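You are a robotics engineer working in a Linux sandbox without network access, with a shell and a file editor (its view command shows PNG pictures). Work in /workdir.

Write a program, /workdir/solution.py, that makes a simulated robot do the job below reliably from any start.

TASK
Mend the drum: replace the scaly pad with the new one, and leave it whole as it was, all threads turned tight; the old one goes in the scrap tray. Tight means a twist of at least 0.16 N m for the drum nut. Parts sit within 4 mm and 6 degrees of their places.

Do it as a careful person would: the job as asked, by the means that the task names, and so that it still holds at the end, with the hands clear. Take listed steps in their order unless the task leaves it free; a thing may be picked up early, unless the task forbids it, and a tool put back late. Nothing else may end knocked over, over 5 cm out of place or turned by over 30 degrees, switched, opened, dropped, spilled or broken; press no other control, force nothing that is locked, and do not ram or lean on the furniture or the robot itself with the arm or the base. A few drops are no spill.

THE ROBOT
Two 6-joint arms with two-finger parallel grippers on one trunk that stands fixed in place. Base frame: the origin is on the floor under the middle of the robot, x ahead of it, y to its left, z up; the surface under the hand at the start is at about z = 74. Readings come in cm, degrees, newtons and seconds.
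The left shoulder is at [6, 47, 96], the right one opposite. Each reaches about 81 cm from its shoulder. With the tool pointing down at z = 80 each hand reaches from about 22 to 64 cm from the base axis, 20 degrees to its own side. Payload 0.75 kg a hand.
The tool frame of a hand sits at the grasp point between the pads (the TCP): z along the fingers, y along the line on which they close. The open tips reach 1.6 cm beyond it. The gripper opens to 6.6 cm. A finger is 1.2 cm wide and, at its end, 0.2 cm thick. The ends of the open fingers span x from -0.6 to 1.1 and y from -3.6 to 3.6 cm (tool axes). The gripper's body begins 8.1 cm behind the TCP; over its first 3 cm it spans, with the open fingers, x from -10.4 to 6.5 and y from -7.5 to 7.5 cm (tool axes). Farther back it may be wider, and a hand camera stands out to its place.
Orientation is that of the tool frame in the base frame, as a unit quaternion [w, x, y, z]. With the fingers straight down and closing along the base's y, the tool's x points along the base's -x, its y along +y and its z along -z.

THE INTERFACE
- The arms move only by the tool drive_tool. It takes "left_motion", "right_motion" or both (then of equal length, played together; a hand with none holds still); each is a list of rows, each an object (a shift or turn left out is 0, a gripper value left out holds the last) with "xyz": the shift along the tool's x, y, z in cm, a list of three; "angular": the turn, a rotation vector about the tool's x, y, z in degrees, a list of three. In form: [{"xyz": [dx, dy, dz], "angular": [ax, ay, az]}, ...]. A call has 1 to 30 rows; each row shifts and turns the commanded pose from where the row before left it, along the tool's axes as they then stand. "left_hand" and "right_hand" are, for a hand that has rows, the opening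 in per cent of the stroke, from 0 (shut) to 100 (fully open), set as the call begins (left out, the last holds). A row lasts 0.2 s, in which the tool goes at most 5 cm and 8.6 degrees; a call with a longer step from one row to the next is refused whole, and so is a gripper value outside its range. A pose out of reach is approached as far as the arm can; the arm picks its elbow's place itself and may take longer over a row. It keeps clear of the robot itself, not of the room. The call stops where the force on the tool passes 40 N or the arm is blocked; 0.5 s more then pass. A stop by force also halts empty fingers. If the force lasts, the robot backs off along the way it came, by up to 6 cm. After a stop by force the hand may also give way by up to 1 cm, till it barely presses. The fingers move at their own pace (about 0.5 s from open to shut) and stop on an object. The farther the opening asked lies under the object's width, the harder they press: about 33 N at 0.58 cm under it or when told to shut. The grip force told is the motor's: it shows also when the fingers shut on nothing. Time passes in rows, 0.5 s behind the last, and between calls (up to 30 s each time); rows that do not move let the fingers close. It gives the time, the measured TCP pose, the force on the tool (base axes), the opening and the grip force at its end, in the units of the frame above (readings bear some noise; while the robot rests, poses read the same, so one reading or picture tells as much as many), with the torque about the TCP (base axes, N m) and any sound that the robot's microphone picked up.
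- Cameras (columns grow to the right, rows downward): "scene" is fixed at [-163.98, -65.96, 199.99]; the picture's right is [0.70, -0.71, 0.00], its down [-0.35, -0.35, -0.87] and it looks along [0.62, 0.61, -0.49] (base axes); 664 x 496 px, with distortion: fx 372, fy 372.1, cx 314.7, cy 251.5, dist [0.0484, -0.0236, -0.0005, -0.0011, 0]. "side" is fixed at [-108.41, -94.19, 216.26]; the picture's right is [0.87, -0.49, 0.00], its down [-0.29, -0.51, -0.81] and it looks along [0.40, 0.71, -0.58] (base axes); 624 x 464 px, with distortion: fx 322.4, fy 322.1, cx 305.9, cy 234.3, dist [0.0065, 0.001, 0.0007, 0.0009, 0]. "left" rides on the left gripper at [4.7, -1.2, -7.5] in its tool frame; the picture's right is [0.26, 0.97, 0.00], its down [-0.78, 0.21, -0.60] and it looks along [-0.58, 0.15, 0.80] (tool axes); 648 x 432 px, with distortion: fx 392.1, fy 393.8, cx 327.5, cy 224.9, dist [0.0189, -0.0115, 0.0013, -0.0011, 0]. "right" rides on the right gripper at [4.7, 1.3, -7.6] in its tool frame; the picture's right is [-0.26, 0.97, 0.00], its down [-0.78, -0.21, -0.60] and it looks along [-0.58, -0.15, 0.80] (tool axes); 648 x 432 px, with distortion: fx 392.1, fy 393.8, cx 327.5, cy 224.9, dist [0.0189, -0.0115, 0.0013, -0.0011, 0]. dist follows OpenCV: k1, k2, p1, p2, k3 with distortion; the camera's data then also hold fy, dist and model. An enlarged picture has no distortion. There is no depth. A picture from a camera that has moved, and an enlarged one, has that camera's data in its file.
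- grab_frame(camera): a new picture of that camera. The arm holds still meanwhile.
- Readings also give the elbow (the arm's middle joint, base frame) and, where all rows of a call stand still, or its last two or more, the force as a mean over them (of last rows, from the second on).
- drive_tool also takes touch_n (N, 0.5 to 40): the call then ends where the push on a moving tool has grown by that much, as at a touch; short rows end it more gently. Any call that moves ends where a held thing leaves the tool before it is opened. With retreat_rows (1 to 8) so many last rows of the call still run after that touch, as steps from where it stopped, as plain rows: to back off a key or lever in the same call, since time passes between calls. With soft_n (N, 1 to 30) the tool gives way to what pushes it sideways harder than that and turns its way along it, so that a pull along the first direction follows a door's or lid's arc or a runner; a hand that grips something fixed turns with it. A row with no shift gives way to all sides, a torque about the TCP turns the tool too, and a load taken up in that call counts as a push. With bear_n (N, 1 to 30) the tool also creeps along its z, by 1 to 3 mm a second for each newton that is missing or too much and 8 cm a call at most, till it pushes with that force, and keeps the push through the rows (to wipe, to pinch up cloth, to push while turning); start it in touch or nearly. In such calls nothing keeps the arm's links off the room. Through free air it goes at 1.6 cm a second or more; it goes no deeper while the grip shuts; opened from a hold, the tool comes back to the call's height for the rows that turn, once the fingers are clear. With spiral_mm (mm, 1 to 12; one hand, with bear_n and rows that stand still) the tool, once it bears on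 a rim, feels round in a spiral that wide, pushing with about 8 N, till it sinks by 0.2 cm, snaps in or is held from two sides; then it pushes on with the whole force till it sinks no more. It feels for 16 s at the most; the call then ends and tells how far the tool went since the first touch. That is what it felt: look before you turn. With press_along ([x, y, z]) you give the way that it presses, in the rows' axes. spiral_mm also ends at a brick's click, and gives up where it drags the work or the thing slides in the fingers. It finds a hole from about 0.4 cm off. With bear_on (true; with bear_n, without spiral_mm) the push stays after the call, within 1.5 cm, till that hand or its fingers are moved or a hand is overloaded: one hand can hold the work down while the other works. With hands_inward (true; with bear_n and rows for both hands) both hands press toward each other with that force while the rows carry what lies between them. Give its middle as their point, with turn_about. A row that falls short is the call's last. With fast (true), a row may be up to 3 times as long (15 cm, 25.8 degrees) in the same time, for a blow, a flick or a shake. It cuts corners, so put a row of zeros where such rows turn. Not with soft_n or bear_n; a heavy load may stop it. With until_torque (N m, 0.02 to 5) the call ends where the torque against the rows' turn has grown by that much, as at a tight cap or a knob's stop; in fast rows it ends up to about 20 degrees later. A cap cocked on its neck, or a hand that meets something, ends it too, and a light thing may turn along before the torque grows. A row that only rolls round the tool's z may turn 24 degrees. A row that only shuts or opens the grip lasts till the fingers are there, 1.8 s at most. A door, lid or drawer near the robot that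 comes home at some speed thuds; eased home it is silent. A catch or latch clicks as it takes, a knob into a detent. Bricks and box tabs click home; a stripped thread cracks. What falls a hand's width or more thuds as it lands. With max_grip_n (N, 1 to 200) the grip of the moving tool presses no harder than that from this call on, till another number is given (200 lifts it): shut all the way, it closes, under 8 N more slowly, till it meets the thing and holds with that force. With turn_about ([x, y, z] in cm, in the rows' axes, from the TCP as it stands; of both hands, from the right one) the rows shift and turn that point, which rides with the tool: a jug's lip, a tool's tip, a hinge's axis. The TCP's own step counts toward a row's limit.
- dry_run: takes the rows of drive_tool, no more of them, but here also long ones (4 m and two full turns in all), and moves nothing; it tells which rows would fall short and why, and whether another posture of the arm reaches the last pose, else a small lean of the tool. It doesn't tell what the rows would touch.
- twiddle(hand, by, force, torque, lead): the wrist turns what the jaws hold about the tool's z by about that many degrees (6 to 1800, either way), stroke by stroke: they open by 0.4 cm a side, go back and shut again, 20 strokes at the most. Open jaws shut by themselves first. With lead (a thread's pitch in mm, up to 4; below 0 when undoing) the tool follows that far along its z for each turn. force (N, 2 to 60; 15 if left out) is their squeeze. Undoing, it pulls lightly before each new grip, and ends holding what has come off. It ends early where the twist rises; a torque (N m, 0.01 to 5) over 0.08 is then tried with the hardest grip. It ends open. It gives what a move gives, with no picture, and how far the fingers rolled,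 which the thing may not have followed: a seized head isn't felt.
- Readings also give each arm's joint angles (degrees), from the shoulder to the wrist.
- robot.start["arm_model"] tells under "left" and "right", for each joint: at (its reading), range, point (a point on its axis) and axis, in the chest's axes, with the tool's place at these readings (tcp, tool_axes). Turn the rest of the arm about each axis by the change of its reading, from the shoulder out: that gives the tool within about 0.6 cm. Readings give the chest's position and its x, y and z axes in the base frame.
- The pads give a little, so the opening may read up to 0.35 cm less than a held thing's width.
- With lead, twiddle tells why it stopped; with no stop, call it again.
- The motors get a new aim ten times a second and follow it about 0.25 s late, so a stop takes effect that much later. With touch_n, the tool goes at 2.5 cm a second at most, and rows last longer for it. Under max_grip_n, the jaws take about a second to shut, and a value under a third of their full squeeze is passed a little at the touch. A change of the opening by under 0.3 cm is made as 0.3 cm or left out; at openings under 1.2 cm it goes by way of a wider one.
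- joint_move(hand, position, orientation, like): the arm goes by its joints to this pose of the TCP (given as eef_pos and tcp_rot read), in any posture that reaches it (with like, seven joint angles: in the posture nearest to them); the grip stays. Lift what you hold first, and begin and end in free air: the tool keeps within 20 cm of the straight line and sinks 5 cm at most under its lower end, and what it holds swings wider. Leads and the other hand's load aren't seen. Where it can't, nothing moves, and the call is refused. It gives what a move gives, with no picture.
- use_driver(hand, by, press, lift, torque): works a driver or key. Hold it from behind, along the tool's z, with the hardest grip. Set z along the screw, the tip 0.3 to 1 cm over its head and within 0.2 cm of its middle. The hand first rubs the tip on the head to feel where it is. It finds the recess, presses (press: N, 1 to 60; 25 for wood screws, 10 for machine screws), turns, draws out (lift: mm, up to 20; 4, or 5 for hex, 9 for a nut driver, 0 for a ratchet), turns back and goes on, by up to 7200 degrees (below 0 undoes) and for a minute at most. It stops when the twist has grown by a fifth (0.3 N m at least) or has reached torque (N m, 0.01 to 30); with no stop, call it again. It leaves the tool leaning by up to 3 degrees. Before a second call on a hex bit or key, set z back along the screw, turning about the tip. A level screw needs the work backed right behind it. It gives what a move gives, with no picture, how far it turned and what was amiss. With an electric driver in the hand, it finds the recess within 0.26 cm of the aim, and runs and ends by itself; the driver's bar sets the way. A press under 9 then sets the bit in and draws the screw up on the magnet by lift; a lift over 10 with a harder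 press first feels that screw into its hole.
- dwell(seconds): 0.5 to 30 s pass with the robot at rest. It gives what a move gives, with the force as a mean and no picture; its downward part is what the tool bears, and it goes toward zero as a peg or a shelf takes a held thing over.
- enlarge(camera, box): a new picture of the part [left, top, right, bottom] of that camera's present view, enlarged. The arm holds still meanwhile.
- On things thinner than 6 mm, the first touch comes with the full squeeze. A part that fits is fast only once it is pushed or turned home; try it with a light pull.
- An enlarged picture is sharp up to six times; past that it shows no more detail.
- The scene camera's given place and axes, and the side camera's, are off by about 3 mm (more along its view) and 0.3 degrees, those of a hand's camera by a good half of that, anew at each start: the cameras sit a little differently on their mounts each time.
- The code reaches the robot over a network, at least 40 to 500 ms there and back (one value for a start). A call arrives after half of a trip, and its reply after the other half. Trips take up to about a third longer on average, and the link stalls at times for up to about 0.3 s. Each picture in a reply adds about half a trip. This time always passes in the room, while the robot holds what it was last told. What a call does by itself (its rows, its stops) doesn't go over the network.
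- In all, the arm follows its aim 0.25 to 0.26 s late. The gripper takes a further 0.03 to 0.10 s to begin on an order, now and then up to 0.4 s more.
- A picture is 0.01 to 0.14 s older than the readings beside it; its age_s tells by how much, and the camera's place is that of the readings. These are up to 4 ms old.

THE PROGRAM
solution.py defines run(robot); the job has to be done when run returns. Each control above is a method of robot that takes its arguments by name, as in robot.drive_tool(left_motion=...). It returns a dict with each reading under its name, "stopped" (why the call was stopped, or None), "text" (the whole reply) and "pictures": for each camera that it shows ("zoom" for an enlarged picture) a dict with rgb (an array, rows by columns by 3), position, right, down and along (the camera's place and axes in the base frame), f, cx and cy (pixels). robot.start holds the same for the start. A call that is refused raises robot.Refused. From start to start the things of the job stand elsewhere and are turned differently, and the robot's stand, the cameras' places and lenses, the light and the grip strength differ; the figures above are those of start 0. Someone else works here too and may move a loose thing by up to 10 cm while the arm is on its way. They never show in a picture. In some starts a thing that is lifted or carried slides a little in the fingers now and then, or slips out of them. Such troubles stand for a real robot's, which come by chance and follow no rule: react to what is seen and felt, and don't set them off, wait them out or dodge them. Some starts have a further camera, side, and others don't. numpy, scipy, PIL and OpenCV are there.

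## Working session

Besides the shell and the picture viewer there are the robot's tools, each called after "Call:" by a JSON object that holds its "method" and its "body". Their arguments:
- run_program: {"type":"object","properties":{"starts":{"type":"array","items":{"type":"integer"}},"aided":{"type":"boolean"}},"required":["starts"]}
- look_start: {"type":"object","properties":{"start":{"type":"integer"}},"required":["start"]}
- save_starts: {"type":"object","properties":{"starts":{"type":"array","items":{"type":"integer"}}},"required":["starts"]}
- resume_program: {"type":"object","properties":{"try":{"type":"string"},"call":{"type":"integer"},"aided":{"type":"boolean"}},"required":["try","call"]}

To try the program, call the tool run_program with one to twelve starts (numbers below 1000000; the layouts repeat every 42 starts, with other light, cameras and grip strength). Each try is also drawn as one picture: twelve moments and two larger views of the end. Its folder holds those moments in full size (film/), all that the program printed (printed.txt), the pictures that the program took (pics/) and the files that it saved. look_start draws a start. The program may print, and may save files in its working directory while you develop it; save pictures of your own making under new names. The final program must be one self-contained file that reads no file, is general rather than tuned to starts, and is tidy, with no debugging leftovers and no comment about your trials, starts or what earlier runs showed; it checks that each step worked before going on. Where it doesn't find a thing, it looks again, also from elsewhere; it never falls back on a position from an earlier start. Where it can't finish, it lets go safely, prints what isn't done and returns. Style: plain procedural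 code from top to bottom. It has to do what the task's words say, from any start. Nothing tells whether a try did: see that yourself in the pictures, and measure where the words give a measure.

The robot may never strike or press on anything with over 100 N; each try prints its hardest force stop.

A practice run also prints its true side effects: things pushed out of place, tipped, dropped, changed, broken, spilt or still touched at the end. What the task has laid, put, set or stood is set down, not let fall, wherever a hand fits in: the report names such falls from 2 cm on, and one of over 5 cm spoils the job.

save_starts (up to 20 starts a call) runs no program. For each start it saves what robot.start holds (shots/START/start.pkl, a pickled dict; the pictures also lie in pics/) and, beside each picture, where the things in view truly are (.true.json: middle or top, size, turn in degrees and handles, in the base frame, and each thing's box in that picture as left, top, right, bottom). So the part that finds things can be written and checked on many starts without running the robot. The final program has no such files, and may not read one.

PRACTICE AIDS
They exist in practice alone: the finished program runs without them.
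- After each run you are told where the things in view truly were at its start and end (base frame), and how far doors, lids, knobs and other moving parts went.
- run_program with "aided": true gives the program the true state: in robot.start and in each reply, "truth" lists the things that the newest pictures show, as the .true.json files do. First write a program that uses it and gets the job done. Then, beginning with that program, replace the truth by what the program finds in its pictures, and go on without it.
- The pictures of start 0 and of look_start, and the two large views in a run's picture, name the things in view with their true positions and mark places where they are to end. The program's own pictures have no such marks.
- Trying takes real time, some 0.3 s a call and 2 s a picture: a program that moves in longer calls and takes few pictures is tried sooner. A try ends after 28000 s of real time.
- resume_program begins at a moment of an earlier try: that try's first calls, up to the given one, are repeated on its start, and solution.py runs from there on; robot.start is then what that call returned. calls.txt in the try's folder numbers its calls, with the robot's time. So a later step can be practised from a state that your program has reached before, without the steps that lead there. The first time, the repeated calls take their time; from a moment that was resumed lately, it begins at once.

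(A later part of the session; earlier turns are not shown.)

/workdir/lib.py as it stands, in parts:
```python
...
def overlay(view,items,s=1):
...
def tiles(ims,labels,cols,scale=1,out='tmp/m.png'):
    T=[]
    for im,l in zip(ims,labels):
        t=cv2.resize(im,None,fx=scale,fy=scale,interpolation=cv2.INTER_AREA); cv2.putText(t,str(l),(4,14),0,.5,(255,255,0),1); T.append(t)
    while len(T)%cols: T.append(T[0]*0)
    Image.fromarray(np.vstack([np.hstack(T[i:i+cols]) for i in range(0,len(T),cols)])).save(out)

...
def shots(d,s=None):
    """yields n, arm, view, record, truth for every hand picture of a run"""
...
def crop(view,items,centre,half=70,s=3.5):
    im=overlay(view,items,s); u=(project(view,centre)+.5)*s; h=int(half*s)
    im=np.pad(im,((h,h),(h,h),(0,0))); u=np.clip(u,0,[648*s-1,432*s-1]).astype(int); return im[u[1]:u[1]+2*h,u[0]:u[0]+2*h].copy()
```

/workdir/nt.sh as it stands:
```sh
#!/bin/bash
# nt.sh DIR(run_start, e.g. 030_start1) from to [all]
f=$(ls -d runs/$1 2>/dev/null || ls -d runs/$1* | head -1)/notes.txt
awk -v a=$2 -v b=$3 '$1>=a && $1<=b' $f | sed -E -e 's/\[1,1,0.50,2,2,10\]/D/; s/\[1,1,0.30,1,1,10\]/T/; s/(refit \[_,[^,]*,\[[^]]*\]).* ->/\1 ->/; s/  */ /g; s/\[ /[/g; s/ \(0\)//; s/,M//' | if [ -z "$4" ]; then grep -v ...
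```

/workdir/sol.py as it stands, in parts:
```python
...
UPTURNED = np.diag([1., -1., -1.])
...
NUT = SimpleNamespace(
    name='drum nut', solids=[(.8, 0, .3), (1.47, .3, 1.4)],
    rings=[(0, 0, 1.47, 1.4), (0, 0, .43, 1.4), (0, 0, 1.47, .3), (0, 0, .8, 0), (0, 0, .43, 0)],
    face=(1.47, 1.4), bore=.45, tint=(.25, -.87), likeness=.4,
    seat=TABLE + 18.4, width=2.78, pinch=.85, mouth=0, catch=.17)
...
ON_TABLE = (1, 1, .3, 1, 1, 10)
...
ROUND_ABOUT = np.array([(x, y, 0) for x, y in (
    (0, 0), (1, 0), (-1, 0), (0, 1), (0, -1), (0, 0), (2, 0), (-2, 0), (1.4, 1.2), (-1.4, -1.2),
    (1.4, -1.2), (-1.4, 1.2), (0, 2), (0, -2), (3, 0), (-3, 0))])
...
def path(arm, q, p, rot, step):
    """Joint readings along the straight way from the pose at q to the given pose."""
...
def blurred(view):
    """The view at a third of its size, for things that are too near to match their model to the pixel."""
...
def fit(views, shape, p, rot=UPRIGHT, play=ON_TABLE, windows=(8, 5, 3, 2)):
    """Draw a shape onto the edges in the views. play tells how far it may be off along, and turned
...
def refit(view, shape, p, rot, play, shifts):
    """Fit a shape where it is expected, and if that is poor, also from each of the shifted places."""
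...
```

```bash
cd /workdir && cat lib.py | head -80; cat tmp/exone.py; cat mkexp.py; cat inj3.py; diff old/src_058/g_fallen.py src/g_fallen.py | head -120
```

```text
import sys, pickle, json
from dev import readlog, sheet, plot, Image
import glob
for f in sorted(glob.glob('/workdir/src/[a-y]_*.py')): exec(compile(open(f).read(), f, 'exec'))
np.set_printoptions(precision=2, suppress=True, linewidth=200)
def decode(p):
    p=dict(p)
    if p['rgb'].ndim<3: p['rgb']=cv2.imdecode(p['rgb'],1)
    return p
def boot(start):
    link.now=start; A={}
    for h in ('left','right'):
        A[h]=new_arm(h,start); A[h].ok=calibrate_camera(A[h],decode(start['pictures'][h]))
    return A
def frames(d):
    last=None; out={}
    for n,name,k,r in readlog(d):
        if 'left_eef_pos' in r: last=r
        if name=='grab_frame' and k['camera'] in ('left','right'): out[n]=(k['camera'],r['pictures'][k['camera']],last,{t['name']:t for t in r.get('truth',[])})
    return out
def vw(A,fr):
    link.now=fr[2]; return view_of(A[fr[0]],decode(fr[1]))
def overlay(view,items,s=1):
    im=np.clip((view.image/16)**2,0,255); im=255*(im/255)**.75
    im[view.covered>0]=im[view.covered>0]*.7+[25,0,25]; im=cv2.resize(im.astype(np.uint8),None,fx=s,fy=s,interpolation=cv2.INTER_CUBIC)
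    for shape,f in items:
        if f is None: continue
        P,T=outline(shape,np.linalg.solve(f.rot,view.eye-f.p),view.focal[0]); P=f.p+P@f.rot.T; T=T@f.rot.T; uv=project(view,P); d,cl,_=find_edges(view,P,T,2)
        for (u,v),dd,c in zip(uv,d,cl):
            if 0<=u<648 and 0<=v<432 and not view.covered[int(v),int(u)]: cv2.circle(im,(int((u+.5)*s),int((v+.5)*s)),1,(0,255,0) if abs(dd)<1 and c>2.5 else (255,0,0),-1)
    return im
def tiles(ims,labels,cols,scale=1,out='tmp/m.png'):
    T=[]
    for im,l in zip(ims,labels):
        t=cv2.resize(im,None,fx=scale,fy=scale,interpolation=cv2.INTER_AREA); cv2.putText(t,str(l),(4,14),0,.5,(255,255,0),1); T.append(t)
    while len(T)%cols: T.append(T[0]*0)
    Image.fromarray(np.vstack([np.hstack(T[i:i+cols]) for i in range(0,len(T),cols)])).save(out)

def bundle(items,build,x0,sig,names,iters=3,play=(3,3,5)):
    """items: (view,key,fitresult); build(x,key)->shape. Linearised bundle with free poses."""
    x=np.array(x0,float)
    for it in range(iters):
        H=np.diag(1/np.array(sig)**2); g=H@(np.array(x0)-x); rr=[]
        for k,(v,key,f) in enumerate(items):
            sh=build(x,key); f2=fit([v],sh,f.p,getattr(f,'rot0',f.rot),play,(4,3,2,2)); f.p,f.rot,f.support=f2.p,f2.rot,f2.support
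            e=np.linalg.solve(f.rot,v.eye-f.p); P,T=outline(sh,e,v.focal[0]); W=f.p+P@f.rot.T
            keep=sample(v.covered,project(v,W)[None],cv2.INTER_NEAREST)[0]==0; P=P[keep];T=T[keep];W=W[keep]
            d,cl,rate=find_edges(v,W,T@f.rot.T,2); Jp=np.hstack([rate,np.radians(np.cross(W-f.p,rate))])
            # parameter derivatives through matching of rims
            def prims(s): return np.array(list(s.rings)+[(0,0,r,z) for r,a,b in s.solids for z in (a,b)],float)
            Q=prims(sh); rad=np.hypot(P[:,None,0]-Q[None,:,0],P[:,None,1]-Q[None,:,1]); side=T[:,2]>.5
            cost=abs(rad-Q[None,:,2])*10+np.where(side[:,None],.01,1)*abs(P[:,None,2]-Q[None,:,3]); j=cost.argmin(1)
            out=np.c_[(P[:,:2]-Q[j,:2])/Q[j,2:3],0*d]; Jx=[]
            for i in range(len(x)):
                y=x.copy(); y[i]+=1e-3; D=(prims(build(y,key))-Q)[j]/1e-3
                dP=np.c_[D[:,:2],D[:,3]]+out*D[:,2:3]; Jx.append(((dP@f.rot.T)*rate).sum(1))
            Jx=np.array(Jx).T; w=np.clip((cl-2)/3,0,1)/(1+(d/.6)**2)
            A=Jp.T@(w[:,None]*Jp)+np.diag(.6/np.array(play)**2); B=Jp.T@(w[:,None]*Jx); S=np.linalg.solve(A,B)
            H+=Jx.T@(w[:,None]*Jx)-B.T@S; g+=Jx.T@(w*d)-S.T@(Jp.T@(w*d)); rr.append(np.median(abs(d[w>.2])))
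        x+=np.linalg.solve(H,g); sd=np.sqrt(np.diag(np.linalg.inv(H)))
        print('res %.3f sup %.2f'%(np.mean(rr),np.mean([f.support for _,_,f in items])),' '.join('%s=%.3f(%.3f)'%t for t in zip(names,x,sd)))
    return x
PARTS={p.name:p for p in (WHEEL,COLLAR,NUT,BUSH,PAD,OLD_PAD)}
def shots(d,s=None):
    """yields n, arm, view, record, truth for every hand picture of a run"""
    L=readlog(d); st=L[0][3]
    if 'arm_model' not in st or 'left' not in st.get('pictures',{}) or st['clock']>0: st=pickle.load(open('shots/%s/start.pkl'%d.split('start')[1],'rb'))
    A=boot(st); last=L[0][3]
    for n,name,k,r in L:
        if 'left_eef_pos' in r: last=r
        if name=='grab_frame' and k['camera'] in A:
            for h,a in r['arms'].items(): A[h].offset=a['offset']; A[h].drum=a['drum']; A[h].holds=a['holds'] and SimpleNamespace(**dict(a['holds'],part=PARTS[a['holds']['part']]))
            link.now=last; arm=A[k['camera']]
            yield n,arm,view_of(arm,decode(r['pictures'][k['camera']])),r,{t['name']:t for t in r.get('truth',[])}
def crop(view,items,centre,half=70,s=3.5):
    im=overlay(view,items,s); u=(project(view,centre)+.5)*s; h=int(half*s)
    im=np.pad(im,((h,h),(h,h),(0,0))); u=np.clip(u,0,[648*s-1,432*s-1]).astype(int); return im[u[1]:u[1]+2*h,u[0]:u[0]+2*h].copy()
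import sys; sys.path.insert(0,'/workdir'); sys.path.insert(0,'/workdir/tmp')
from hunt2 import *
ims=[];lab=[]
for a in sys.argv[1:]:
    run,c0,c1,pn=a.split(':'); part=globals()[pn]
    V=[v for v in views_of(run,int(c0),int(c1)) if v.kind=='enlarge']; c=np.array(V[-1].T[part.name]['centre'])
    for v in (V+V+V)[:3]:
        row=fit_ways(v,part,c+.2*UP)
        if row:
            f=best_of(row); print(run,v.n,'like %.2f'%likeness(v,part,f),centre_of(part,f),c,[g.merit for g in row[:2]],max(g.merit for g in row[2:]),np.degrees(f.rot[:2,2]))
        im=overlay(v,[(part,f)] if row else [],1); u,w=np.clip(project(v,c).astype(int),110,[538,322])
        ims.append(im[w-110:w+110,u-110:u+110]); lab.append(v.n)
tiles(ims,lab,6,1)
"""mkexp.py RUN CALL body.py : experiment that restores arms and parts as of that call"""
import sys,subprocess
from lib import *
run,c,body=sys.argv[1],int(sys.argv[2]),sys.argv[3]
src=subprocess.run(['python3','state.py',run,str(c)],capture_output=True,text=True).stdout
L=readlog('runs/'+run); T={}; first={}
for n,name,k,r in L:
    if n<=c:
        for t in r.get('truth') or []:
            if 'centre' in t: T[t['name']]=t; first.setdefault(t['name'],t)
ax=first['scaly pad']['centre']
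s='def setup(robot):\n    left, right = restore(robot); left.mate, right.mate = right, left\n    worker = min((left, right), key=lambda arm: np.linalg.norm(arm.drum - arm.shoulder))\n'
for v,p in (('WHEEL',WHEEL),('COLLAR',COLLAR),('NUT',NUT),('BUSH',BUSH),('PAD',PAD),('OLD_PAD',OLD_PAD)):
    t=T.get(p.name); pl=[t['centre'][0],t['centre'][1],t['foot_top_z'][0]] if t else [ax[0],ax[1],p.seat]
    s+='    %s.place = %s.home = np.array(%r, float); %s.fallen = %s.missed = False; %s.axes = UPRIGHT\n'%(v,v,pl,v,v,v)
s+='    return left, right, worker\n'
open('exp1.py','w').write(open('exp_tools.py').read()+src+s+open(body).read()); print(s)
print(subprocess.run(['./mk.sh','exp1.py'],capture_output=True,text=True))
import io, contextlib
def experiment(robot):
    left, right = new_arm('left', robot.start), new_arm('right', robot.start)
    left.mate, right.mate = right, left
    for part in ORDER + [PAD, OLD_PAD]:
        part.fallen, part.missed, part.home, part.axes = False, False, None, UPRIGHT
    arm = prepare(left, right)
    rng = np.random.default_rng(int(robot.start['pictures']['scene']['rgb'].sum()) + SEED)
    parts = [BUSH, NUT, COLLAR]
    for part in parts: persist(park, arm, part)
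    for trial in range(DROPS):
        if not parts: break
        part = parts[rng.choice(len(parts))]
        try: persist(pick_up, arm, part)
        except Trouble as e: print('LOST before', part.name, e); parts.remove(part); continue
        try:
            go_over(arm, *carrying(arm, on_axle(arm, PIN_TOP + 3.5)))
            p, rot = carrying(arm, at_height(part.home, PIN_TOP + 3.5)); p0, rot0 = pose(arm)
            share = rng.uniform(.02, 1) ** 1.4
            reach(arm, p0 + share * (p - p0), turn(share * turn_vector(rot @ rot0.T)) @ rot0)
        except Trouble as e:
            print('real slip', e)
        if arm.holds:
            d = pose(arm)[1].T @ (p - p0) / np.linalg.norm(p - p0) * 2.5
            robot.drive_tool(**{arm.name + '_motion': [{'xyz': d.tolist()}] * 2, arm.name + '_hand': 60.})
            link.now = robot.drive_tool(**{arm.name + '_motion': [{}] * 20, arm.name + '_hand': 0.})
            part.place, part.fallen, arm.holds = held_foot(arm), True, None
        n = robot.n; note('INJECT', part.name); at = part.place[:2].copy()
        t = dict(robot.truth[part.name]); buf = io.StringIO()
        try:
            with contextlib.redirect_stdout(buf):
                recover(arm); persist(park, arm, part)
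            res = 'ok'
            if part.fallen: raise Trouble('deferred')
        except Trouble as e:
            res = 'FAIL %s -> %s' % (e, robot.truth[part.name]['centre']); parts.remove(part)
        m = sorted(set(buf.getvalue().replace('Mishap: the ', '').replace(part.name, '').splitlines()))
        print(n, part.name.split()[1], t['centre'], 't%d' % t['tilt'], res, robot.n - n, ' | '.join(x[:60] for x in m))
38c38
<     ways = [UPRIGHT] + [turn([180, 0, 0])] * (part is NUT)
---
>     ways = [UPRIGHT] + [UPTURNED] * (part is NUT)
87c87
<         found.rot = found.rot @ turn([180, 0, 0])
---
>         found.rot = found.rot @ UPTURNED
99c99,100
<         return search(arm, part, at_height(part.place, TABLE), 13)
---
>         found = search(arm, part, at_height(part.place, TABLE), 22, UNKNOWN)
>         return best_of([found, fit([look(arm)], part, found.p + 2 * found.rot[:, 2], found.rot @ UPTURNED, UNKNOWN)])
119c120
< def grasps(arm, point, axis):
---
> def grasps(arm, part, point, axis):
129a131,132
>     if part is WHEEL and tips:
>         return [(yaw, first, last) for first, last in ((-42, 72), (50, -60)) for yaw in raising]
138,139c141,160
< def rescue_route(arm, part, point, axis):
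<     """The hand's poses down to a part that is to be gripped at point, and down to its free place."""
---
> def taking(part, found, rot):
>     """Where a tool with these axes pinches a part as it lies: an upturned wheel by the ring on its underside."""
>     axis = found.rot[:, 2]
>     if part is WHEEL and axis[2] < 0:
>         return found.p + 3.83 * np.cross(axis, np.cross(rot[:, 1], axis)) - rot @ PINCH
>     return found.p + axis * (part.pinch if axis[2] > .5 else length(part) / 2 - .15 * (axis[2] < -.5)) - rot @ PINCH
> 
> 
> def leaving(part, found, rot):
>     """Where a tool with these axes holds the part just over its free place, and where it goes after letting go.
>     An upturned wheel is tipped past its edge, and rolls over to the side when it is let go."""
>     p = part.home + (1.5 + (part.pinch if found.rot[2, 2] > .5 else part.face[0])) * UP - rot @ PINCH
>     if part is WHEEL and found.rot[2, 2] < 0:
>         p = p + 7 * rot[:, 1]
>         return [(p, rot), (p - 10 * at_height(rot[:, 2], 0) - 1.5 * UP, rot)]
>     return [(p, rot), (p + 2.5 * UP, rot)]
> 
> 
> def rescue_route(arm, part, found):
>     """The hand's poses down to a part, and down to its free place and away."""
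141c162
<         return min(.5, finger_room(arm, part, point - pointing(*way[:2]) @ PINCH, pointing(*way[:2])))
---
>         return min(.5, finger_room(arm, part, taking(part, found, pointing(*way[:2])), pointing(*way[:2])))
145,146c166
<     height = part.pinch if axis[2] > .5 else part.face[0]
<     for yaw, first, last in sorted(grasps(arm, point, axis), key=room, reverse=True):
---
>     for yaw, first, last in sorted(grasps(arm, part, found.p, found.rot[:, 2]), key=room, reverse=True):
148c168
<         p, back = point - take @ PINCH, -take[:, 2]
---
>         p, back = taking(part, found, take), -take[:, 2]
152c172
<         for side in (90, -90):
---
>         for side in (90, -90, 50, -50):
154,155c174,175
<             to_home = [above, (above[0], leave), (part.home + (height + 1.5) * UP - leave @ PINCH, leave)]
<             if clearance(arm, part, *to_home[-1]) > 1 and can_go(arm, to_part + to_part[::-1] + to_home):
---
>             to_home = [above, (above[0], leave)] + leaving(part, found, leave)
>             if min(clearance(arm, part, *step) for step in to_home[2:]) > 1 and can_go(arm, to_part + to_part[::-1] + to_home):
162,163d181
<     height = part.pinch if found.rot[2, 2] > .5 else length(part) / 2 - .15 * (found.rot[2, 2] < -.5)
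<     point = found.p + height * found.rot[:, 2]
165,167c183,185
<     nearest = min(np.linalg.norm((point - other)[:2]) for other in (arm.drum, PAD.place, OLD_PAD.place))
<     crowded = nearest < 20 or point[0] < STAND[0] + 8
<     above = at_height(point, PIN_TOP + 4 if crowded else TABLE + 13)
---
>     nearest = min(np.linalg.norm((found.p - other)[:2]) for other in (arm.drum, PAD.place, OLD_PAD.place))
>     crowded = nearest < 20 or found.p[0] < STAND[0] + 8
>     above = at_height(found.p, PIN_TOP + 4 if crowded else TABLE + 13)
169c187
<         rot = pointing(bearing(arm, point), pitch)
---
>         rot = pointing(bearing(arm, found.p), pitch)
173c191
<     to_part, to_home = rescue_route(arm, part, point, found.rot[:, 2])
---
>     to_part, to_home = rescue_route(arm, part, found)
180c198
<         settle(arm, found.p + height * found.rot[:, 2] - rot @ PINCH, rot, .1, .12, 8)
---
>         settle(arm, taking(part, found, rot), rot, .1, .12, 8)
183c201
<         close_on(arm, part, found.p, by_ends=abs(found.rot[2, 2]) < .5)
---
>         close_on(arm, part, found.p, UPRIGHT, [.3 if part is WHEEL else length(part)] if found.rot[2, 2] < .5 else [])
188c206
<         for p, rot in to_home[1:]:
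---
>         for p, rot in to_home[1:3]:
191,192c209,211
<         let_go(arm)
<         for p, rot in to_home[1::-1]:
---
>         ease(arm)
>         open_on(arm, 2)
>         for p, rot in to_home[3:] + to_home[1::-1]:
```

```bash
cd /workdir && ./nt.sh 063_start112 226 243 all; cat > tmp/v1.py <<'EOF'
import sys; sys.path.insert(0,'/workdir')
from lib import *
ims=[]
for n,arm,v,r,T in shots('runs/063_start112'):
    if n==235:
        p=np.array([35.43,-46.72,75.4]); 
        a=refit(blurred(v),NUT,p,UPTURNED,ON_TABLE,.5*ROUND_ABOUT[1:14]); b=refit(v,NUT,a.p,a.rot,ON_TABLE,[])
        print(a.p,a.support,b.p,b.support, v.tcp, v.rot[:,2])
        ims+=[overlay(v,[(NUT,b)],1)]
        for z in (74.6,74.8,75,75.2,75.4):
            ray=(b.p-v.eye); q=v.eye+ray*(z-v.eye[2])/ray[2]
            f=fit([v],NUT,q,UPTURNED,(1,1,.02,1,1,10),(6,4,3,2)); print(z,f.p,f.support)
        ims+=[crop(v,[(NUT,b)],b.p,54,4)[:432,:432]]
ims[1]=np.pad(ims[1],((0,0),(0,216),(0,0)))
tiles(ims,[0,1],2)
EOF
python3 tmp/v1.py
```

```text
 226 360.9 examine -> <[35.43 -46.72 75.4 ] t[2.4 0.1] seen 1.00 sup 0.89> (9) 
 226 360.9 hunt -> <[35.43 -46.72 75.4 ] t[2.4 0.1] seen 1.00 sup 0.89> (11) 
 226 360.9 > rescue [right,drum nut,<[35.43 -46.72 75.4 ] t[2.4 0.1] seen 1.00 sup 0.89>]
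 226 360.9 > choose_places [right,[drum nut],8]
 227 365.0 travel [right,[34.08 -56.17 104.47],3.00] -> True (1) miss [0.22 -0.09 -0.42] [0.3 0.7 0.2]
 229 367.2 travel [right,[35.39 -43.96 104.47],3.00] -> True (1) miss [0. 0.1 0.03] [-0.7 0.2 -0.2]
 230 367.2 choose_places -> None (4) 
 231 369.7 travel [right,[35.43 -46.72 87. ],3.00] -> True (1) miss [-0.05 0.1 0.15] [0.1 0.2 0.3]
 232 373.4 travel [right,[35.51 -52.39 87.15],1.50] -> True (1) miss [0.12 0.05 -0.08] [0.8 -0.5 -0.1]
 233 375.2 travel [right,[35.51 -52.39 80.78],1.50] -> True (1) miss [0.12 0.14 0.16] [0. 0. 0.]
 234 376.8 travel [right,[35.48 -49.38 77.43],1.50] -> True (1) miss [-0.08 0.02 0.03] [-0.2 -0.1 0.1]
 235 376.8 refit [_,drum nut,[35.43 -46.72 75.4 ] -> <[35.36 -46.49 74.84] t[2.2 0.1] seen 1.00 sup 0.74> drum nut [36.4, -46.4, 74.7] t180
 235 376.8 refit [_,drum nut,[35.36 -46.49 74.84] -> <[35.35 -46.5 74.84] t[1.8 -0.3] seen 1.00 sup 0.60> drum nut [36.4, -46.4, 74.7] t180
 241 384.3 !! ['stopped in row 2 (right hand): the force on the tool passed its limit at 43 N (the readings are from after the stop); the commanded pose is now the measur
 241 385.5 settle [right,[35.38 -47.49 75.02],0.10,0.12,8] -> False (6) miss [0.06 -0.49 0.26] [0.1 -0. -0.5]
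 241 385.5 x rescue Trouble('something is in the way beside the drum nut')
 241 385.5 x pick_up Trouble('something is in the way beside the drum nut')
 241 385.5 x park Trouble('something is in the way beside the drum nut')
 241 385.5 > free_hand [right]
 242 387.1 grip [right,5.79] -> 5.78 (1) 0.10
 243 390.7 travel [right,[35.53 -48.01 102. ],2.00] -> True (1) miss [-0.24 0.1 -0.31] [-0.2 -0. 0. ]
 243 390.7 free_hand -> None (2) 
 243 390.7 > park [right,drum nut]
 243 390.7 > choose_places [right,[end wheel,thrust collar,drum nut]]Traceback (most recent call last):
  File "/workdir/tmp/v1.py", line 8, in <module>
    print(a.p,a.support,b.p,b.support, v.tcp, v.rot[:,2])
                        ^^^
AttributeError: 'NoneType' object has no attribute 'p'
```

View /workdir/tmp/m.png

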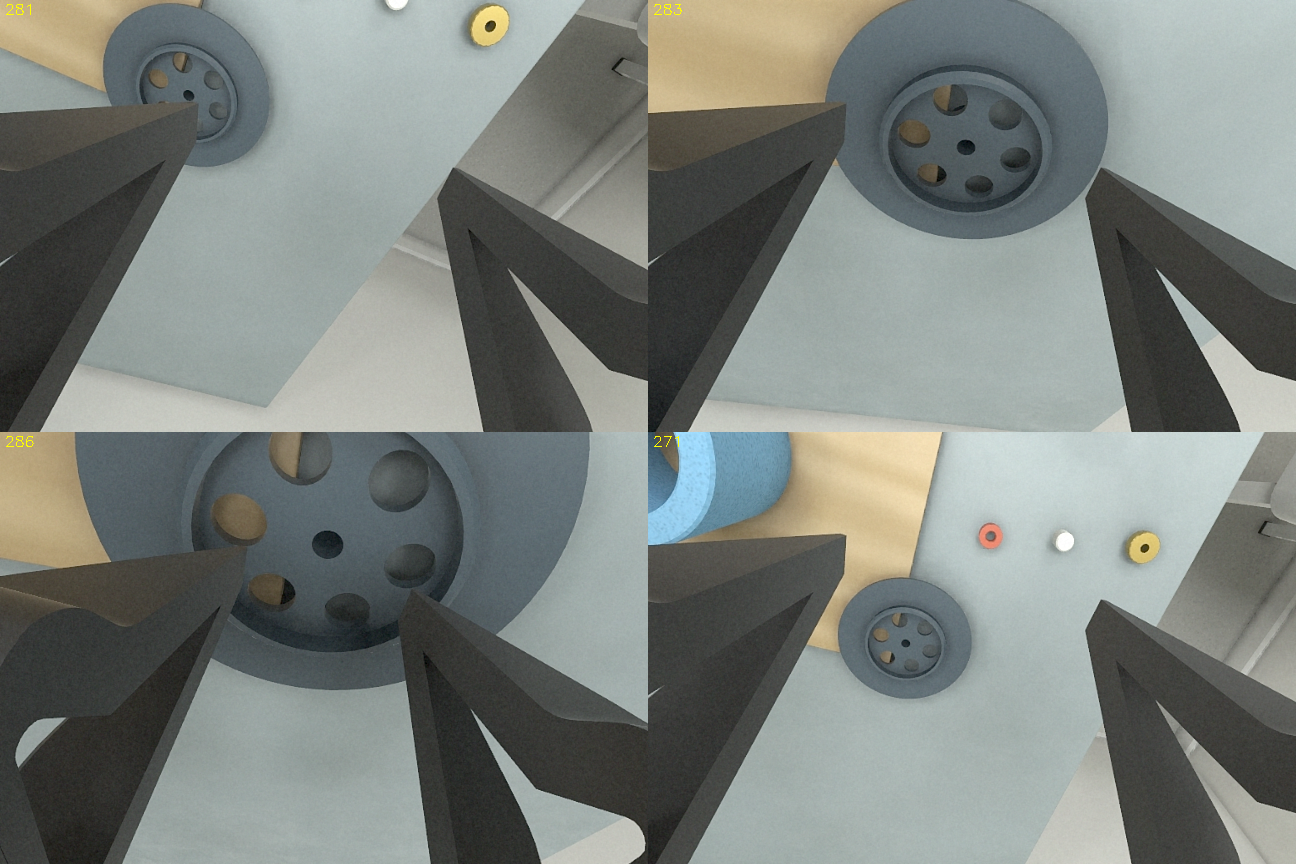

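```bash
cd /workdir && cat > tmp/v1.py <<'EOF'
import sys; sys.path.insert(0,'/workdir')
from lib import *
ims=[]
for n,arm,v,r,T in shots('runs/063_start112'):
    if n==235:
        print(arm.eye, r['arms']['right']['eye'], v.tcp, v.rot[:,2])
        p=np.array([35.35,-46.5,74.84])
        b=fit([v],NUT,p,UPTURNED,ON_TABLE,(6,4,3,2))
        print(b.p,b.support)
        ims+=[overlay(v,[(NUT,b)],1)]
        for z in (74.6,74.8,75,75.2,75.4):
            ray=(b.p-v.eye); q=v.eye+ray*(z-v.eye[2])/ray[2]
            f=fit([v],NUT,q,UPTURNED,(1,1,.02,1,1,10),(6,4,3,2)); print(z,f.p,f.support)
        ims+=[crop(v,[(NUT,b)],b.p,72,3)[:432,:432]]
ims[1]=np.pad(ims[1],((0,0),(0,216),(0,0)))
tiles(ims,[0,1],2)
EOF
python3 tmp/v1.py
```

```text
[ 4.6   1.26 -7.37] [ 4.59  1.27 -7.37] [ 35.4  -49.36  77.46] [-0.01  0.67 -0.75]
[ 35.36 -46.48  74.79] 0.5481481481481482
74.6 [ 35.34 -46.42  74.62] 0.5193798449612403
74.8 [ 35.36 -46.48  74.8 ] 0.5333333333333333
75 [ 35.38 -46.53  74.99] 0.5971223021582733
75.2 [ 35.4  -46.59  75.17] 0.4642857142857143
75.4 [ 35.38 -46.65  75.38] 0.5384615384615384
```

View /workdir/tmp/m.png

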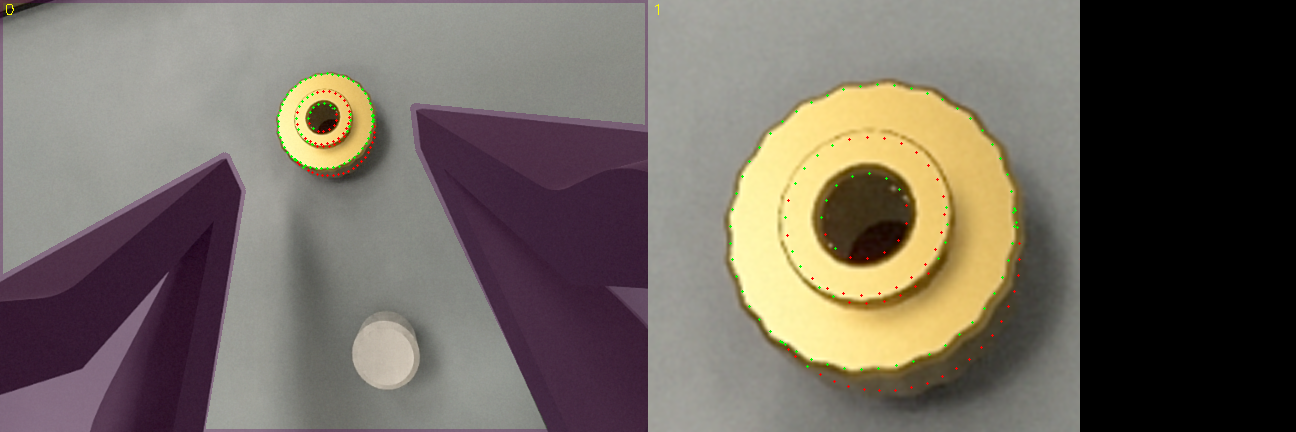

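```bash
cd /workdir && grep -n "passed its limit" runs/063_start117/notes.txt; n=$(grep "passed its limit" runs/063_start117/notes.txt | awk '{print $1}'); ./nt.sh 063_start117 $((n-14)) $((n+14)); grep -n "settle(" src/*.py; for r in 042 046 049 054 055 059 060 063; do grep -c "passed its limit" runs/${r}_start*/notes.txt | grep -v ":0"; done
```

```text
503: 430  574.8     !! ['stopped in row 1 (right hand): the force on the tool passed its limit at 40 N (the readings are from after the stop); the commanded pose is now the measured one']
 421 565.0 examine -> <[28.66 -52.89 74. ] t[-1. 0.2] seen 1.00 sup 0.88> (9) 
 421 565.0 hunt -> <[28.66 -52.89 74. ] t[-1. 0.2] seen 1.00 sup 0.88> (21) 
 423 568.2 locate [_,thrust collar,[28.66 -52.89 74. ],3] -> <[28.78 -52.9 73.72] t[0.3 0.1] seen 1.00 sup 0.80> thrust collar [28.1, -52.9, 74.5] t0
 425 570.8 hover -> None (2) 
 426 570.8 refit [_,thrust collar,[28.78 -52.9 73.72] -> <[28.75 -52.85 73.86] t[-0.7 0.7] seen 1.00 sup 0.85> thrust collar [28.1, -52.9, 74.5] t0
 430 574.8 !! ['stopped in row 1 (right hand): the force on the tool passed its limit at 40 N (the readings are from after the stop); the commanded pose is now the measur
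 430 575.7 grip [right,0] -> 2.86 (1) 0.00
 430 575.7 x pinch Trouble('the fingers did not close on the thrust collar as they should')
 430 575.7 x pick_up Trouble('the fingers did not close on the thrust collar as they should')
 430 575.7 x put_back Trouble('the fingers did not close on the thrust collar as they should')
 432 580.3 free_hand -> None (2) 
 434 582.5 locate [_,thrust collar,[28.78 -52.9 73.72],3] -> <[29.05 -53.31 73.8 ] t[0.3 0.1] seen 1.00 sup 0.81> thrust collar [28.4, -53.3, 74.5] t0
 435 583.9 hover -> None (1) 
 436 583.9 refit [_,thrust collar,[29.05 -53.31 73.8 ] -> <[28.97 -53.26 73.88] t[-0.5 0.4] seen 1.00 sup 0.83> thrust collar [28.4, -53.3, 74.5] t0
 439 588.3 grip [right,0] -> 2.07 (1) 32.90
 439 588.3 pinch -> None (3) 
 441 589.9 refit [_,thrust collar,[29.18 -53.45 77.98] -> <[29.14 -53.47 77.99] t[-0.7 0.2] seen 0.67 sup 0.93> thrust collar [28.4, -53.4, 78.8] t1
 441 589.9 see_held [right,_] -> None [0.36 -0.03 1.98] [-9.7 0.2]
 441 589.9 pick_up -> None (9) 
 444 596.3 refit [_,thrust collar,[36.68 -6.21 98.19] -> <[36.65 -6.24 98.23] t[0.6 1.3] seen 0.67 sup 0.79> thrust collar [35.8, -6.2, 98.8] t1
 444 596.3 see_held [right,_] -> None [0.39 -0.03 1.93] [-9.7 0.2]
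 444 596.3 locate [_,end wheel,[37.32 -6.04 88.63],1.50,D,_] -> <[37.28 -6.06 88.65] t[-0.1 0. ] seen 0.57 sup 0.78> end wheel [36.4, -6.0, 90.0] t0
src/b_arm.py:183:def settle(arm, p, rot, across=.05, along=.12, tries=14, **options):
src/f_parts.py:42:    settle(arm, p, rot, .2, .5, 3)
src/f_parts.py:56:    settle(arm, foot + part.pinch * UP - rot @ PINCH, rot, .08, .12, 8)
src/f_parts.py:82:        settle(arm, at_height(p, z), rot, .15, .5, 2)
src/f_parts.py:223:        settle(arm, *carrying(arm, aim), .05, .2, 8)
src/f_parts.py:235:        settle(arm, *carrying(arm, at_height(rest_at, held_foot(arm)[2])), .07, .4, 3)
src/g_fallen.py:198:        settle(arm, taking(part, found, rot), rot, .1, .12, 8)
src/h_fasten.py:11:    settle(arm, p, rot, .25, .4, 3)
src/h_fasten.py:91:    settle(arm, on_axle(arm, NUT.seat + up + 1.7), rot, .12, .2, 6)
src/i_pads.py:159:    settle(arm, p + 2.6 * axis, rot, .2, .5, 3)
src/i_pads.py:165:    settle(arm, p, rot, .1, .15, 6)
src/i_pads.py:203:    settle(arm, pad.home + offset + 1.2 * UP, rot, .3, .4, 4)
src/i_pads.py:214:    settle(arm, on_axle(arm, CAGE_TOP + .7) + offset, rot, .1, .3, 8)
runs/063_start112/notes.txt:7
runs/063_start117/notes.txt:1
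```

```bash
cd /workdir && cat src/h_fasten.py src/i_pads.py
```

```text
# ---------------------------------------------------------------- bush and nut

def hold_down(arm):
    """Press on the wheel with the shut fingers, from the side."""
    yaw = bearing(arm, arm.drum) + 25 * arm.side
    p, rot = arm.drum + 3.5 * UP - 4.9 * heading(yaw), pointing(yaw, 69)
    go_over(arm, p - 9 * heading(yaw) + 3 * UP, rot, opening=0)
    reach(arm, p, rot, 1.5)
    settle(arm, p, rot, .25, .4, 3)
    if dive(arm, 2., 2 * TOUCH):
        raise Trouble('the second hand missed the wheel')


def withdraw(arm):
    ease(arm, .5)
    p, rot = pose(arm)
    reach(arm, p - 10 * rot[:, 2], rot)
    rest(arm)


def pull_bush(arm):
    """Pull the bush off its pin while the other hand keeps the drum in its nest."""
    foot = on_axle(arm, BUSH.seat)
    try:
        hold_down(arm.mate)
        hover(arm, BUSH, foot, working(arm, foot))
        pinch(arm, BUSH, foot, UPRIGHT, working(arm, foot))
        link.heard = ''
        for _ in range(14):
            heave(arm, .5)
            if 'pop' in link.heard or held_foot(arm)[2] > foot[2] + 1:
                break
        lift_off(arm)
    finally:
        withdraw(arm.mate)


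def press_home(arm):
    """Push the bush down till it snaps in."""
    for _ in range(20):
        if 'snap' in link.heard:
            return
        if load(arm) > 6 * TOUCH:
            break
        heave(arm, -.4)
    raise Trouble('the bush does not snap in')


def roll(arm, angle, lead=0., per_row=24, **options):
    """Turn the hand clockwise about its own axis, and follow a thread of that lead."""
    count = int(abs(angle) / per_row) + 1
    return drive(arm, [{'xyz': [0, 0, lead * angle / 360 / count], 'angular': [0, 0, angle / count]}] * count, **options)


def wound(arm):
    """How far the wrist is turned clockwise."""
    return -arm.side * joints(arm)[5]


def torque(arm):
    """The torque (N m) against a clockwise turn."""
    return -pose(arm)[1][:, 2] @ link.now[arm.name + '_wrist_torque']


def nut_rise(arm):
    """How far the nut stands above its seat, seen at a slant."""
    for swing in (0, 20, -20):
        view = view_from(arm, on_axle(arm, NUT.seat + 1), 15, 17, swing)
        wheel = locate(view, WHEEL, arm.drum, 2, ON_DRUM, stack([], [COLLAR, NUT]))
        if wheel:
            seat = wheel.p + (NUT.seat - WHEEL.seat) * wheel.rot[:, 2]
            fits = [fit([view], NUT, seat + up * UP, wheel.rot, ON_AXLE, (5, 3, 2)) for up in np.arange(0, 1, .2)]
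            nut = best_of(fits)
            if nut.support > FAIR and has_colour(view, NUT, nut.p):
                return nut.p[2] - seat[2]
    raise Trouble('the nut is not seen on the axle')


def over_nut(arm, up):
    reach(arm, on_axle(arm, NUT.seat + up + 3.6), working(arm, arm.drum), 1.5, opening=NUT.width + 1.6)
    reach(arm, on_axle(arm, NUT.seat + up + 2.), pointing(bearing(arm, arm.drum), 0), 1.)


def grip_nut(arm, up, angle):
    """Grip the nut from straight above, with the wrist wound to the given angle."""
    roll(arm, angle - wound(arm))
    rot = pose(arm)[1]
    rot = turn(np.degrees(np.cross(rot[:, 2], -UP))) @ rot
    settle(arm, on_axle(arm, NUT.seat + up + 1.7), rot, .12, .2, 6)
    close_on(arm, NUT, on_axle(arm, NUT.seat + up))


def leave_nut(arm):
    roll(arm, -wound(arm))
    reach(arm, on_axle(arm, PIN_TOP + 3), working(arm, arm.drum), 1.5)


def unscrew(arm):
    """Turn the nut till it rests on the end of the thread."""
    up = nut_rise(arm)
    for _ in range(3):
        over_nut(arm, up)
        for _ in range(max(2, int(np.ceil((NUT_RUN - up) / THREAD * 360 / 300 + 1.8)))):
            grip_nut(arm, up, 150)
            roll(arm, -300, THREAD)
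            open_on(arm, 1.6)
            up = min(up + THREAD * 300 / 360, NUT_RUN)
        leave_nut(arm)
        up = nut_rise(arm)
        if up > NUT_RUN - .2:
            return
    raise Trouble('the nut does not come up the thread')


def turn_tight(arm, idle):
    """Turn the gripped nut on in small steps while it resists. True once it has taken the twist asked for."""
    firm = 0
    for step in range(12):
        extra = torque(arm) - idle
        firm += extra > TIGHT
        if firm == 3 or firm == 2 and extra > TIGHT + .08 or extra > 2 * TIGHT:
            return True
        if extra < .04 and step > 2 or wound(arm) > 160:
            break
        roll(arm, 3.5, THREAD)
    return firm > 1


def run_down(arm, up):
    """Turn the nut down its thread, stroke by stroke. True once it is tight."""
    free_torques = [.07] * 3
    for _ in range(12):
        grip_nut(arm, up, -150)
        tight = False
        for _ in range(20):
            fast, before, idle = up > 2.5 * THREAD, wound(arm), np.median(free_torques)
            done = roll(arm, min(120 - before, 100 if fast else 15), THREAD, 24 if fast else 15, until_torque=.2)
            up -= THREAD * (wound(arm) - before) / 360
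            if done and torque(arm) < idle + .07:
                free_torques.append(torque(arm))
            else:
                tight = turn_tight(arm, idle)
            if tight or wound(arm) > 112:
                break
        open_on(arm, 1.6)
        if tight:
            return True
    return False


def tighten(arm):
    if not see_on_axle(arm, NUT):
        raise Trouble('the nut is not on the axle')
    up = nut_rise(arm)
    over_nut(arm, up)
    tight = run_down(arm, up)
    leave_nut(arm)
    if not tight:
        raise Trouble('the nut does not get tight')
    if nut_rise(arm) > .3:
        raise Trouble('the nut jams above its seat')


# ---------------------------------------------------------------- finding the pads

def stencil(view, pad):
    """The view with nothing left in it but what has the pad's colour and, for the scaly pad, its mottling."""
    alike = np.linalg.norm(tint(cv2.medianBlur(np.uint8(view.image), 9).astype(np.float32)) - pad.tint, axis=2) < .21
    if pad is OLD_PAD:
        shade = np.log(view.image.mean(2) + 4)
        flecks = cv2.GaussianBlur(shade, (0, 0), 1.5) - cv2.GaussianBlur(shade, (0, 0), 3)
        alike &= cv2.blur(np.float32(np.abs(flecks) > .0055), (13, 13)) > .42
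    solid = cv2.morphologyEx(cv2.medianBlur(np.uint8(255 * alike), 11), cv2.MORPH_CLOSE, np.ones((9, 9)))
    solid = cv2.morphologyEx(solid, cv2.MORPH_OPEN, cv2.getStructuringElement(cv2.MORPH_ELLIPSE, (19, 19)))
    return SimpleNamespace(**dict(vars(view), image=np.dstack([cv2.GaussianBlur(np.float32(solid), (0, 0), 2)] * 3), grain=4))


def overlap(mask, found):
    """The share of a fitted pad's outside that lies on the stencil, less the share of a band round it that does."""
    ends = np.vstack([circle(0, 0, PAD.face[0], z, 32)[0] for z in (0, 12)])
    inside, hollow = np.zeros((2,) + mask.covered.shape, np.uint8)
    for image, points in ((inside, ends), (hollow, circle(0, 0, PAD.bore, 12, 32)[0])):
        pixels = np.clip(project(mask, found.p + points @ found.rot.T), -5000, 5000)
        cv2.fillConvexPoly(image, cv2.convexHull(pixels.astype(np.int32)), 1)
    on, free = mask.image[..., 0] / 255, mask.covered == 0
    wall, band = free & (inside > hollow), free & (cv2.dilate(inside, np.ones((31, 31))) > inside)
    return (on * wall).sum() / max(wall.sum(), 1) - (on * band).sum() / max(band.sum(), 1)


def guess_poses(view, mask):
    """Feet and axes of pads, at all slants, that are drawn onto the largest patch of the stencil."""
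    filled = cv2.GaussianBlur(mask.image[..., 0] * (view.covered == 0), (0, 0), 40)
    ray = view.axes @ np.r_[(cv2.minMaxLoc(filled)[3] - view.centre) / view.focal, 1]
    slants = [(BOARD + 7, yaw, tilt) for tilt, step in ((0, 360), (25, 60), (55, 40), (85, 30)) for yaw in range(0, 360, step)]
    slants += [(CAGE_TOP + 4, yaw, tilt) for _, yaw, tilt in slants[:7]]
    hull, poses = SimpleNamespace(solids=PAD.solids, rings=[]), []
    for z, yaw, tilt in slants:
        rot = turn(tilt * heading(yaw))
        middle = view.eye + ray * (z - view.eye[2]) / ray[2]
        rough = fit([mask], hull, middle - 6 * rot[:, 2], rot, (4, 4, .1, .3, .3, .3), (50, 36, 24))
        rough = fit([mask], hull, rough.p, rough.rot, (4, 4, 2, 5, 5, 5), (20, 14, 8))
        poses.append((rough.p, rough.rot))
    return poses


def fit_slanted(view, mask, foot, rot):
    """Fit a pad with its top toward the camera. Ends that are seen edge-on match any line, and don't count."""
    if rot[:, 2] @ (view.eye - foot - 6 * rot[:, 2]) < 0:
        foot, rot = foot + 12 * rot[:, 2], rot @ UPTURNED
    found = fit([view], PAD, foot, rot, COCKED, (12, 9, 6, 4, 3, 2, 2))
    ray = view.eye - found.p - 12 * found.rot[:, 2]
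    found.overlap = overlap(mask, found) * (abs(found.rot[:, 2] @ ray) > .08 * np.linalg.norm(ray))
    found.merit = found.support + found.overlap
    return found


def locate_pad(view, pad):
    """Find a pad where it is expected, else at whatever place and slant. None if it isn't seen."""
    mask = stencil(view, pad)
    fits = [fit([view], pad, pad.place + shift, pad.axes, ON_DRUM, (12, 9, 6, 4, 3, 2)) for shift in ROUND_ABOUT[:12]]
    best = best_of(fits)
    if best.support > GOOD and best.seen > .8 and overlap(mask, best) > .3:
        return best
    if np.count_nonzero(mask.image[..., 0] > 128) < 3000:
        return None
    fits = [fit_slanted(view, mask, *start) for start in [(best.p, best.rot)] + guess_poses(view, mask)]
    for shift, tip in np.random.default_rng(0).normal(size=(90, 2, 3)):
        fits.sort(key=lambda found: -found.merit)
        near = fits[int(tip[2] ** 2)]
        rot = turn(7 * tip) @ near.rot
        fits.append(fit_slanted(view, mask, near.p + 12 * (near.rot - rot)[:, 2] + .8 * shift, rot))
    best = best_of(fits)
    return best if best.support > .62 and best.overlap > .5 and best.seen > .6 else None


def find_pad(arm, pad):
    """Search ever farther round the place where a pad was last, from changing sides."""
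    middle = pad.place + 6 * pad.axes[:, 2]
    for number, shift in enumerate(ROUND_ABOUT[[0, 0, 0, 3, 4, 1, 2, 8, 9, 10, 11, 12, 13]]):
        gaze = at_height(middle + 10 * shift, min(middle[2] + 6 * pad.axes[2, 2], CAGE_TOP + 3))
        if in_reach(arm, gaze, 5):
            found = locate_pad(view_from(arm, gaze, 0, 36, (0, 40, -40)[number % 3]), pad)
            if found:
                return found
    raise Trouble('the %s was not found' % pad.name)


def see_pad(arm, pad):
    """Measure a pad's place and axes, till it is found where it was expected."""
    for _ in range(5):
        found = find_pad(arm, pad)
        axes = found.rot
        if axes[2, 2] < 0:
            found.p, axes = found.p + 12 * axes[:, 2], axes @ UPTURNED
        axes = UPRIGHT if axes[2, 2] > .997 else axes
        moved = np.linalg.norm(found.p + 6 * axes[:, 2] - pad.place - 6 * pad.axes[:, 2])
        same_slant = abs(axes[:, 2] @ pad.axes[:, 2]) > .98
        pad.place, pad.axes, pad.missed = found.p, axes, pad.missed and moved < 1
        if moved < 2 and same_slant:
            return
    raise Trouble('the %s could not be measured' % pad.name)


# ---------------------------------------------------------------- moving the pads

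def wall_grip(yaw, pitch, side):
    """From an upright pad's foot to the tool that pinches its wall on one side, and the tool's axes."""
    rot = pointing(yaw, pitch)
    wall = 5.15 * heading(yaw + 90 * side)
    return at_height(wall - rot @ [.05, 0, .6], 10.45 + heading(abs(pitch)) @ [1.6, .9, 0]), rot


def usual_grip(arm):
    """The grip with which a pad gets on and off the cage, given as other_grip() gives one."""
    yaw = bearing(arm, arm.drum)
    for _ in range(3):
        yaw = bearing(arm, arm.drum + 5.15 * heading(yaw + 90 * arm.side))
    for pitch in range(30, 61, 3):
        offset, rot = wall_grip(yaw, pitch, arm.side)
        if stretch(arm, at_height(arm.drum, PAD_CARRY) + offset, rot) < 58.3:
            break
    return (offset, rot), rot, (offset, rot)


def other_grip(arm, pad):
    """A grip for a pad that is askew or astray, the tool's axes once the pad is upright, and the same grip
    turned for standing it at its home. The pad's place and axes are then those with the gripped end as its top."""
    ends = [(pad.place, pad.axes), (pad.place + 12 * pad.axes[:, 2], pad.axes @ UPTURNED)]
    ways = [(foot, axes, yaw, pitch, side) for foot, axes in ends if axes[2, 2] > -.35
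            for yaw in range(0, 360, 20) for pitch in (30, 45, 58, 0, -25, -42) for side in (1, -1)]
    ways.sort(key=lambda way: (way[1] @ pointing(*way[2:4]))[2, 2])
    for foot, axes, yaw, pitch, side in ways:
        offset, rot = wall_grip(yaw, pitch, side)
        p, take, top = foot + axes @ offset, axes @ rot, PAD_CARRY + offset[2]
        before, after = p + 3 * axes[:, 2], at_height(p, top) if off_axle(arm, foot) < 6 else p + 7 * UP
        to_pad = [(before + 7 * UP, take), (before, take), (p, take), (after, take)]
        if take[2, 2] > -.4 or min(p[2] - 2, *(p + BODY @ take.T)[:, 2]) < BOARD + 4 or not can_go(arm, to_pad):
            continue
        for swing in (0, 45, -45, 90, -90):
            level, leave = wall_grip(bearing(arm, pad.home) + swing, pitch, side)
            for upright in (leave, pointing(bearing(arm, p), pitch)):
                route = to_pad + [(at_height(p, top), upright), (at_height(pad.home + level, top), leave),
                                  (pad.home + level, leave)]
                room = min(min(clearance(arm, pad, *step), finger_room(arm, pad, *step)) for step in route)
                if room > .8 and can_go(arm, route):
                    pad.place, pad.axes = foot, axes
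                    return (offset, rot), upright, (level, leave)
    raise Trouble('the %s lies where it cannot be gripped' % pad.name)


def pinch_pad(arm, pad, usual):
    """Take a pad that has just been measured by its wall. False if it wasn't there to be taken."""
    (offset, rot), upright, level = usual_grip(arm) if usual else other_grip(arm, pad)
    p, rot, axis = pad.place + pad.axes @ offset, pad.axes @ rot, pad.axes[:, 2]
    if usual:
        go_over(arm, p + 3 * axis, rot, opening=3.3)
    else:
        reach(arm, p + 3 * axis + 7 * UP, rot)
        reach(arm, p + 3 * axis, rot, opening=4.5)
    settle(arm, p + 2.6 * axis, rot, .2, .5, 3)
    if off_axle(arm, pad.place) > 6 and not pad.missed:
        pad.missed = fit([blurred(look(arm))], pad, pad.place, pad.axes, ON_TABLE, (6, 4, 3, 2)).support < .7
        if pad.missed:
            return False
    reach(arm, p + .3 * axis, rot, 1.)
    settle(arm, p, rot, .1, .15, 6)
    p, rot = pose(arm)
    width = grip(arm, 0, pad.squeeze if off_axle(arm, pad.place) < 6 else 9 if usual else 25)
    arm.holds = SimpleNamespace(part=pad, p=rot.T @ (pad.place - p), rot=rot.T @ pad.axes, least=.5,
                                upright=upright, level=level)
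    if not 1 < width < 2.3:
        leave_pad(arm)
    return arm.holds is not None


def leave_pad(arm):
    ease(arm)
    (p, rot), pad = pose(arm), arm.holds.part
    pad.place, pad.axes, arm.holds = held_foot(arm), rot @ arm.holds.rot, None
    grip(arm, 3.3)
    reach(arm, p + 4 * pad.axes[:, 2] - 1.5 * rot[:, 2], rot, 1.)
    reach(arm, at_height(p + 4 * pad.axes[:, 2] - 4 * rot[:, 2], max(p[2] + 8, PIN_TOP + 4)), rot)


def raise_pad(arm):
    """Lift the held pad straight up, off the cage if it is on it, then set it upright, higher than the axle."""
    (p, rot), foot = pose(arm), held_foot(arm)
    top, clear = at_height(p, PAD_CARRY + arm.holds.level[0][2]), p + 7 * UP
    if off_axle(arm, foot) < 6:
        sag = PAD.face[0] * np.linalg.norm((rot @ arm.holds.rot)[:2, 2])
        if not slide(arm, at_height(p, min(p[2] + max(3, CAGE_TOP + .7 + sag - foot[2]), top[2])), rot):
            leave_pad(arm)
            raise Trouble('a pad is stuck on the cage')
        clear = top
    reach(arm, clear, rot, 1.)
    reach(arm, top, arm.holds.upright, 1.5)


def stand_pad(arm):
    """Carry the raised pad to its home and stand it there."""
    pad, (offset, rot) = arm.holds.part, arm.holds.level
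    reach(arm, at_height(pad.home, PAD_CARRY) + offset, rot, 2.)
    reach(arm, pad.home + offset + 4.5 * UP, rot, 2.)
    settle(arm, pad.home + offset + 1.2 * UP, rot, .3, .4, 4)
    pad.fallen = dive(arm, 2.5)
    leave_pad(arm)


def slip_on(arm):
    """Carry the raised pad to the cage and let it down to its seat. The firm grip that keeps it from swinging
    also squashes its bore, so that grip is relaxed once the cage's rim steadies the pad."""
    offset, rot = arm.holds.level
    reach(arm, on_axle(arm, PAD_CARRY) + offset, rot, 2.)
    reach(arm, on_axle(arm, CAGE_TOP + 1.7) + offset, rot, 1.5)
    settle(arm, on_axle(arm, CAGE_TOP + .7) + offset, rot, .1, .3, 8)
    dive(arm, 2.)
    ease(arm)
    grip(arm, 1.6, 3)
    if slide(arm, on_axle(arm, PAD.seat + .4) + offset, rot):
        dive(arm, 1.5, 1.5 * TOUCH)
    if held_foot(arm)[2] > PAD.seat + 2:
        raise Trouble('the new pad catches on the cage')
    PAD.fallen = False
    leave_pad(arm)


def stands_at(pad, place, leeway):
    return pad.axes is UPRIGHT and np.linalg.norm(pad.place - place) < leeway and abs(pad.place[2] - place[2]) < 1.5


def scrap_pad(arm):
    """Stand the old pad in the scrap tray."""
    for _ in range(6):
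        see_pad(arm, OLD_PAD)
        find_tray(arm)
        if stands_at(OLD_PAD, OLD_PAD.home, 4.5) and not OLD_PAD.fallen:
            return
        usual = stands_at(OLD_PAD, on_axle(arm, PAD.seat), 2) or stands_at(OLD_PAD, OLD_PAD.home, 6)
        if pinch_pad(arm, OLD_PAD, usual):
            raise_pad(arm)
            stand_pad(arm)
    raise Trouble('the scaly pad does not get into the tray')


def fit_pad(arm):
    """Put the new pad on the cage. If it is found askew or astray, stand it down first for a fresh grip."""
    for _ in range(8):
        see_pad(arm, PAD)
        if stands_at(PAD, on_axle(arm, PAD.seat), .9) and not PAD.fallen:
            return
        ready = stands_at(PAD, PAD.home, 12) and off_axle(arm, PAD.place) > 12.5
        if pinch_pad(arm, PAD, ready or stands_at(PAD, on_axle(arm, PAD.seat), 2)):
            raise_pad(arm)
            if ready:
                slip_on(arm)
            else:
                stand_pad(arm)
    raise Trouble('the new pad does not go onto the cage')
```

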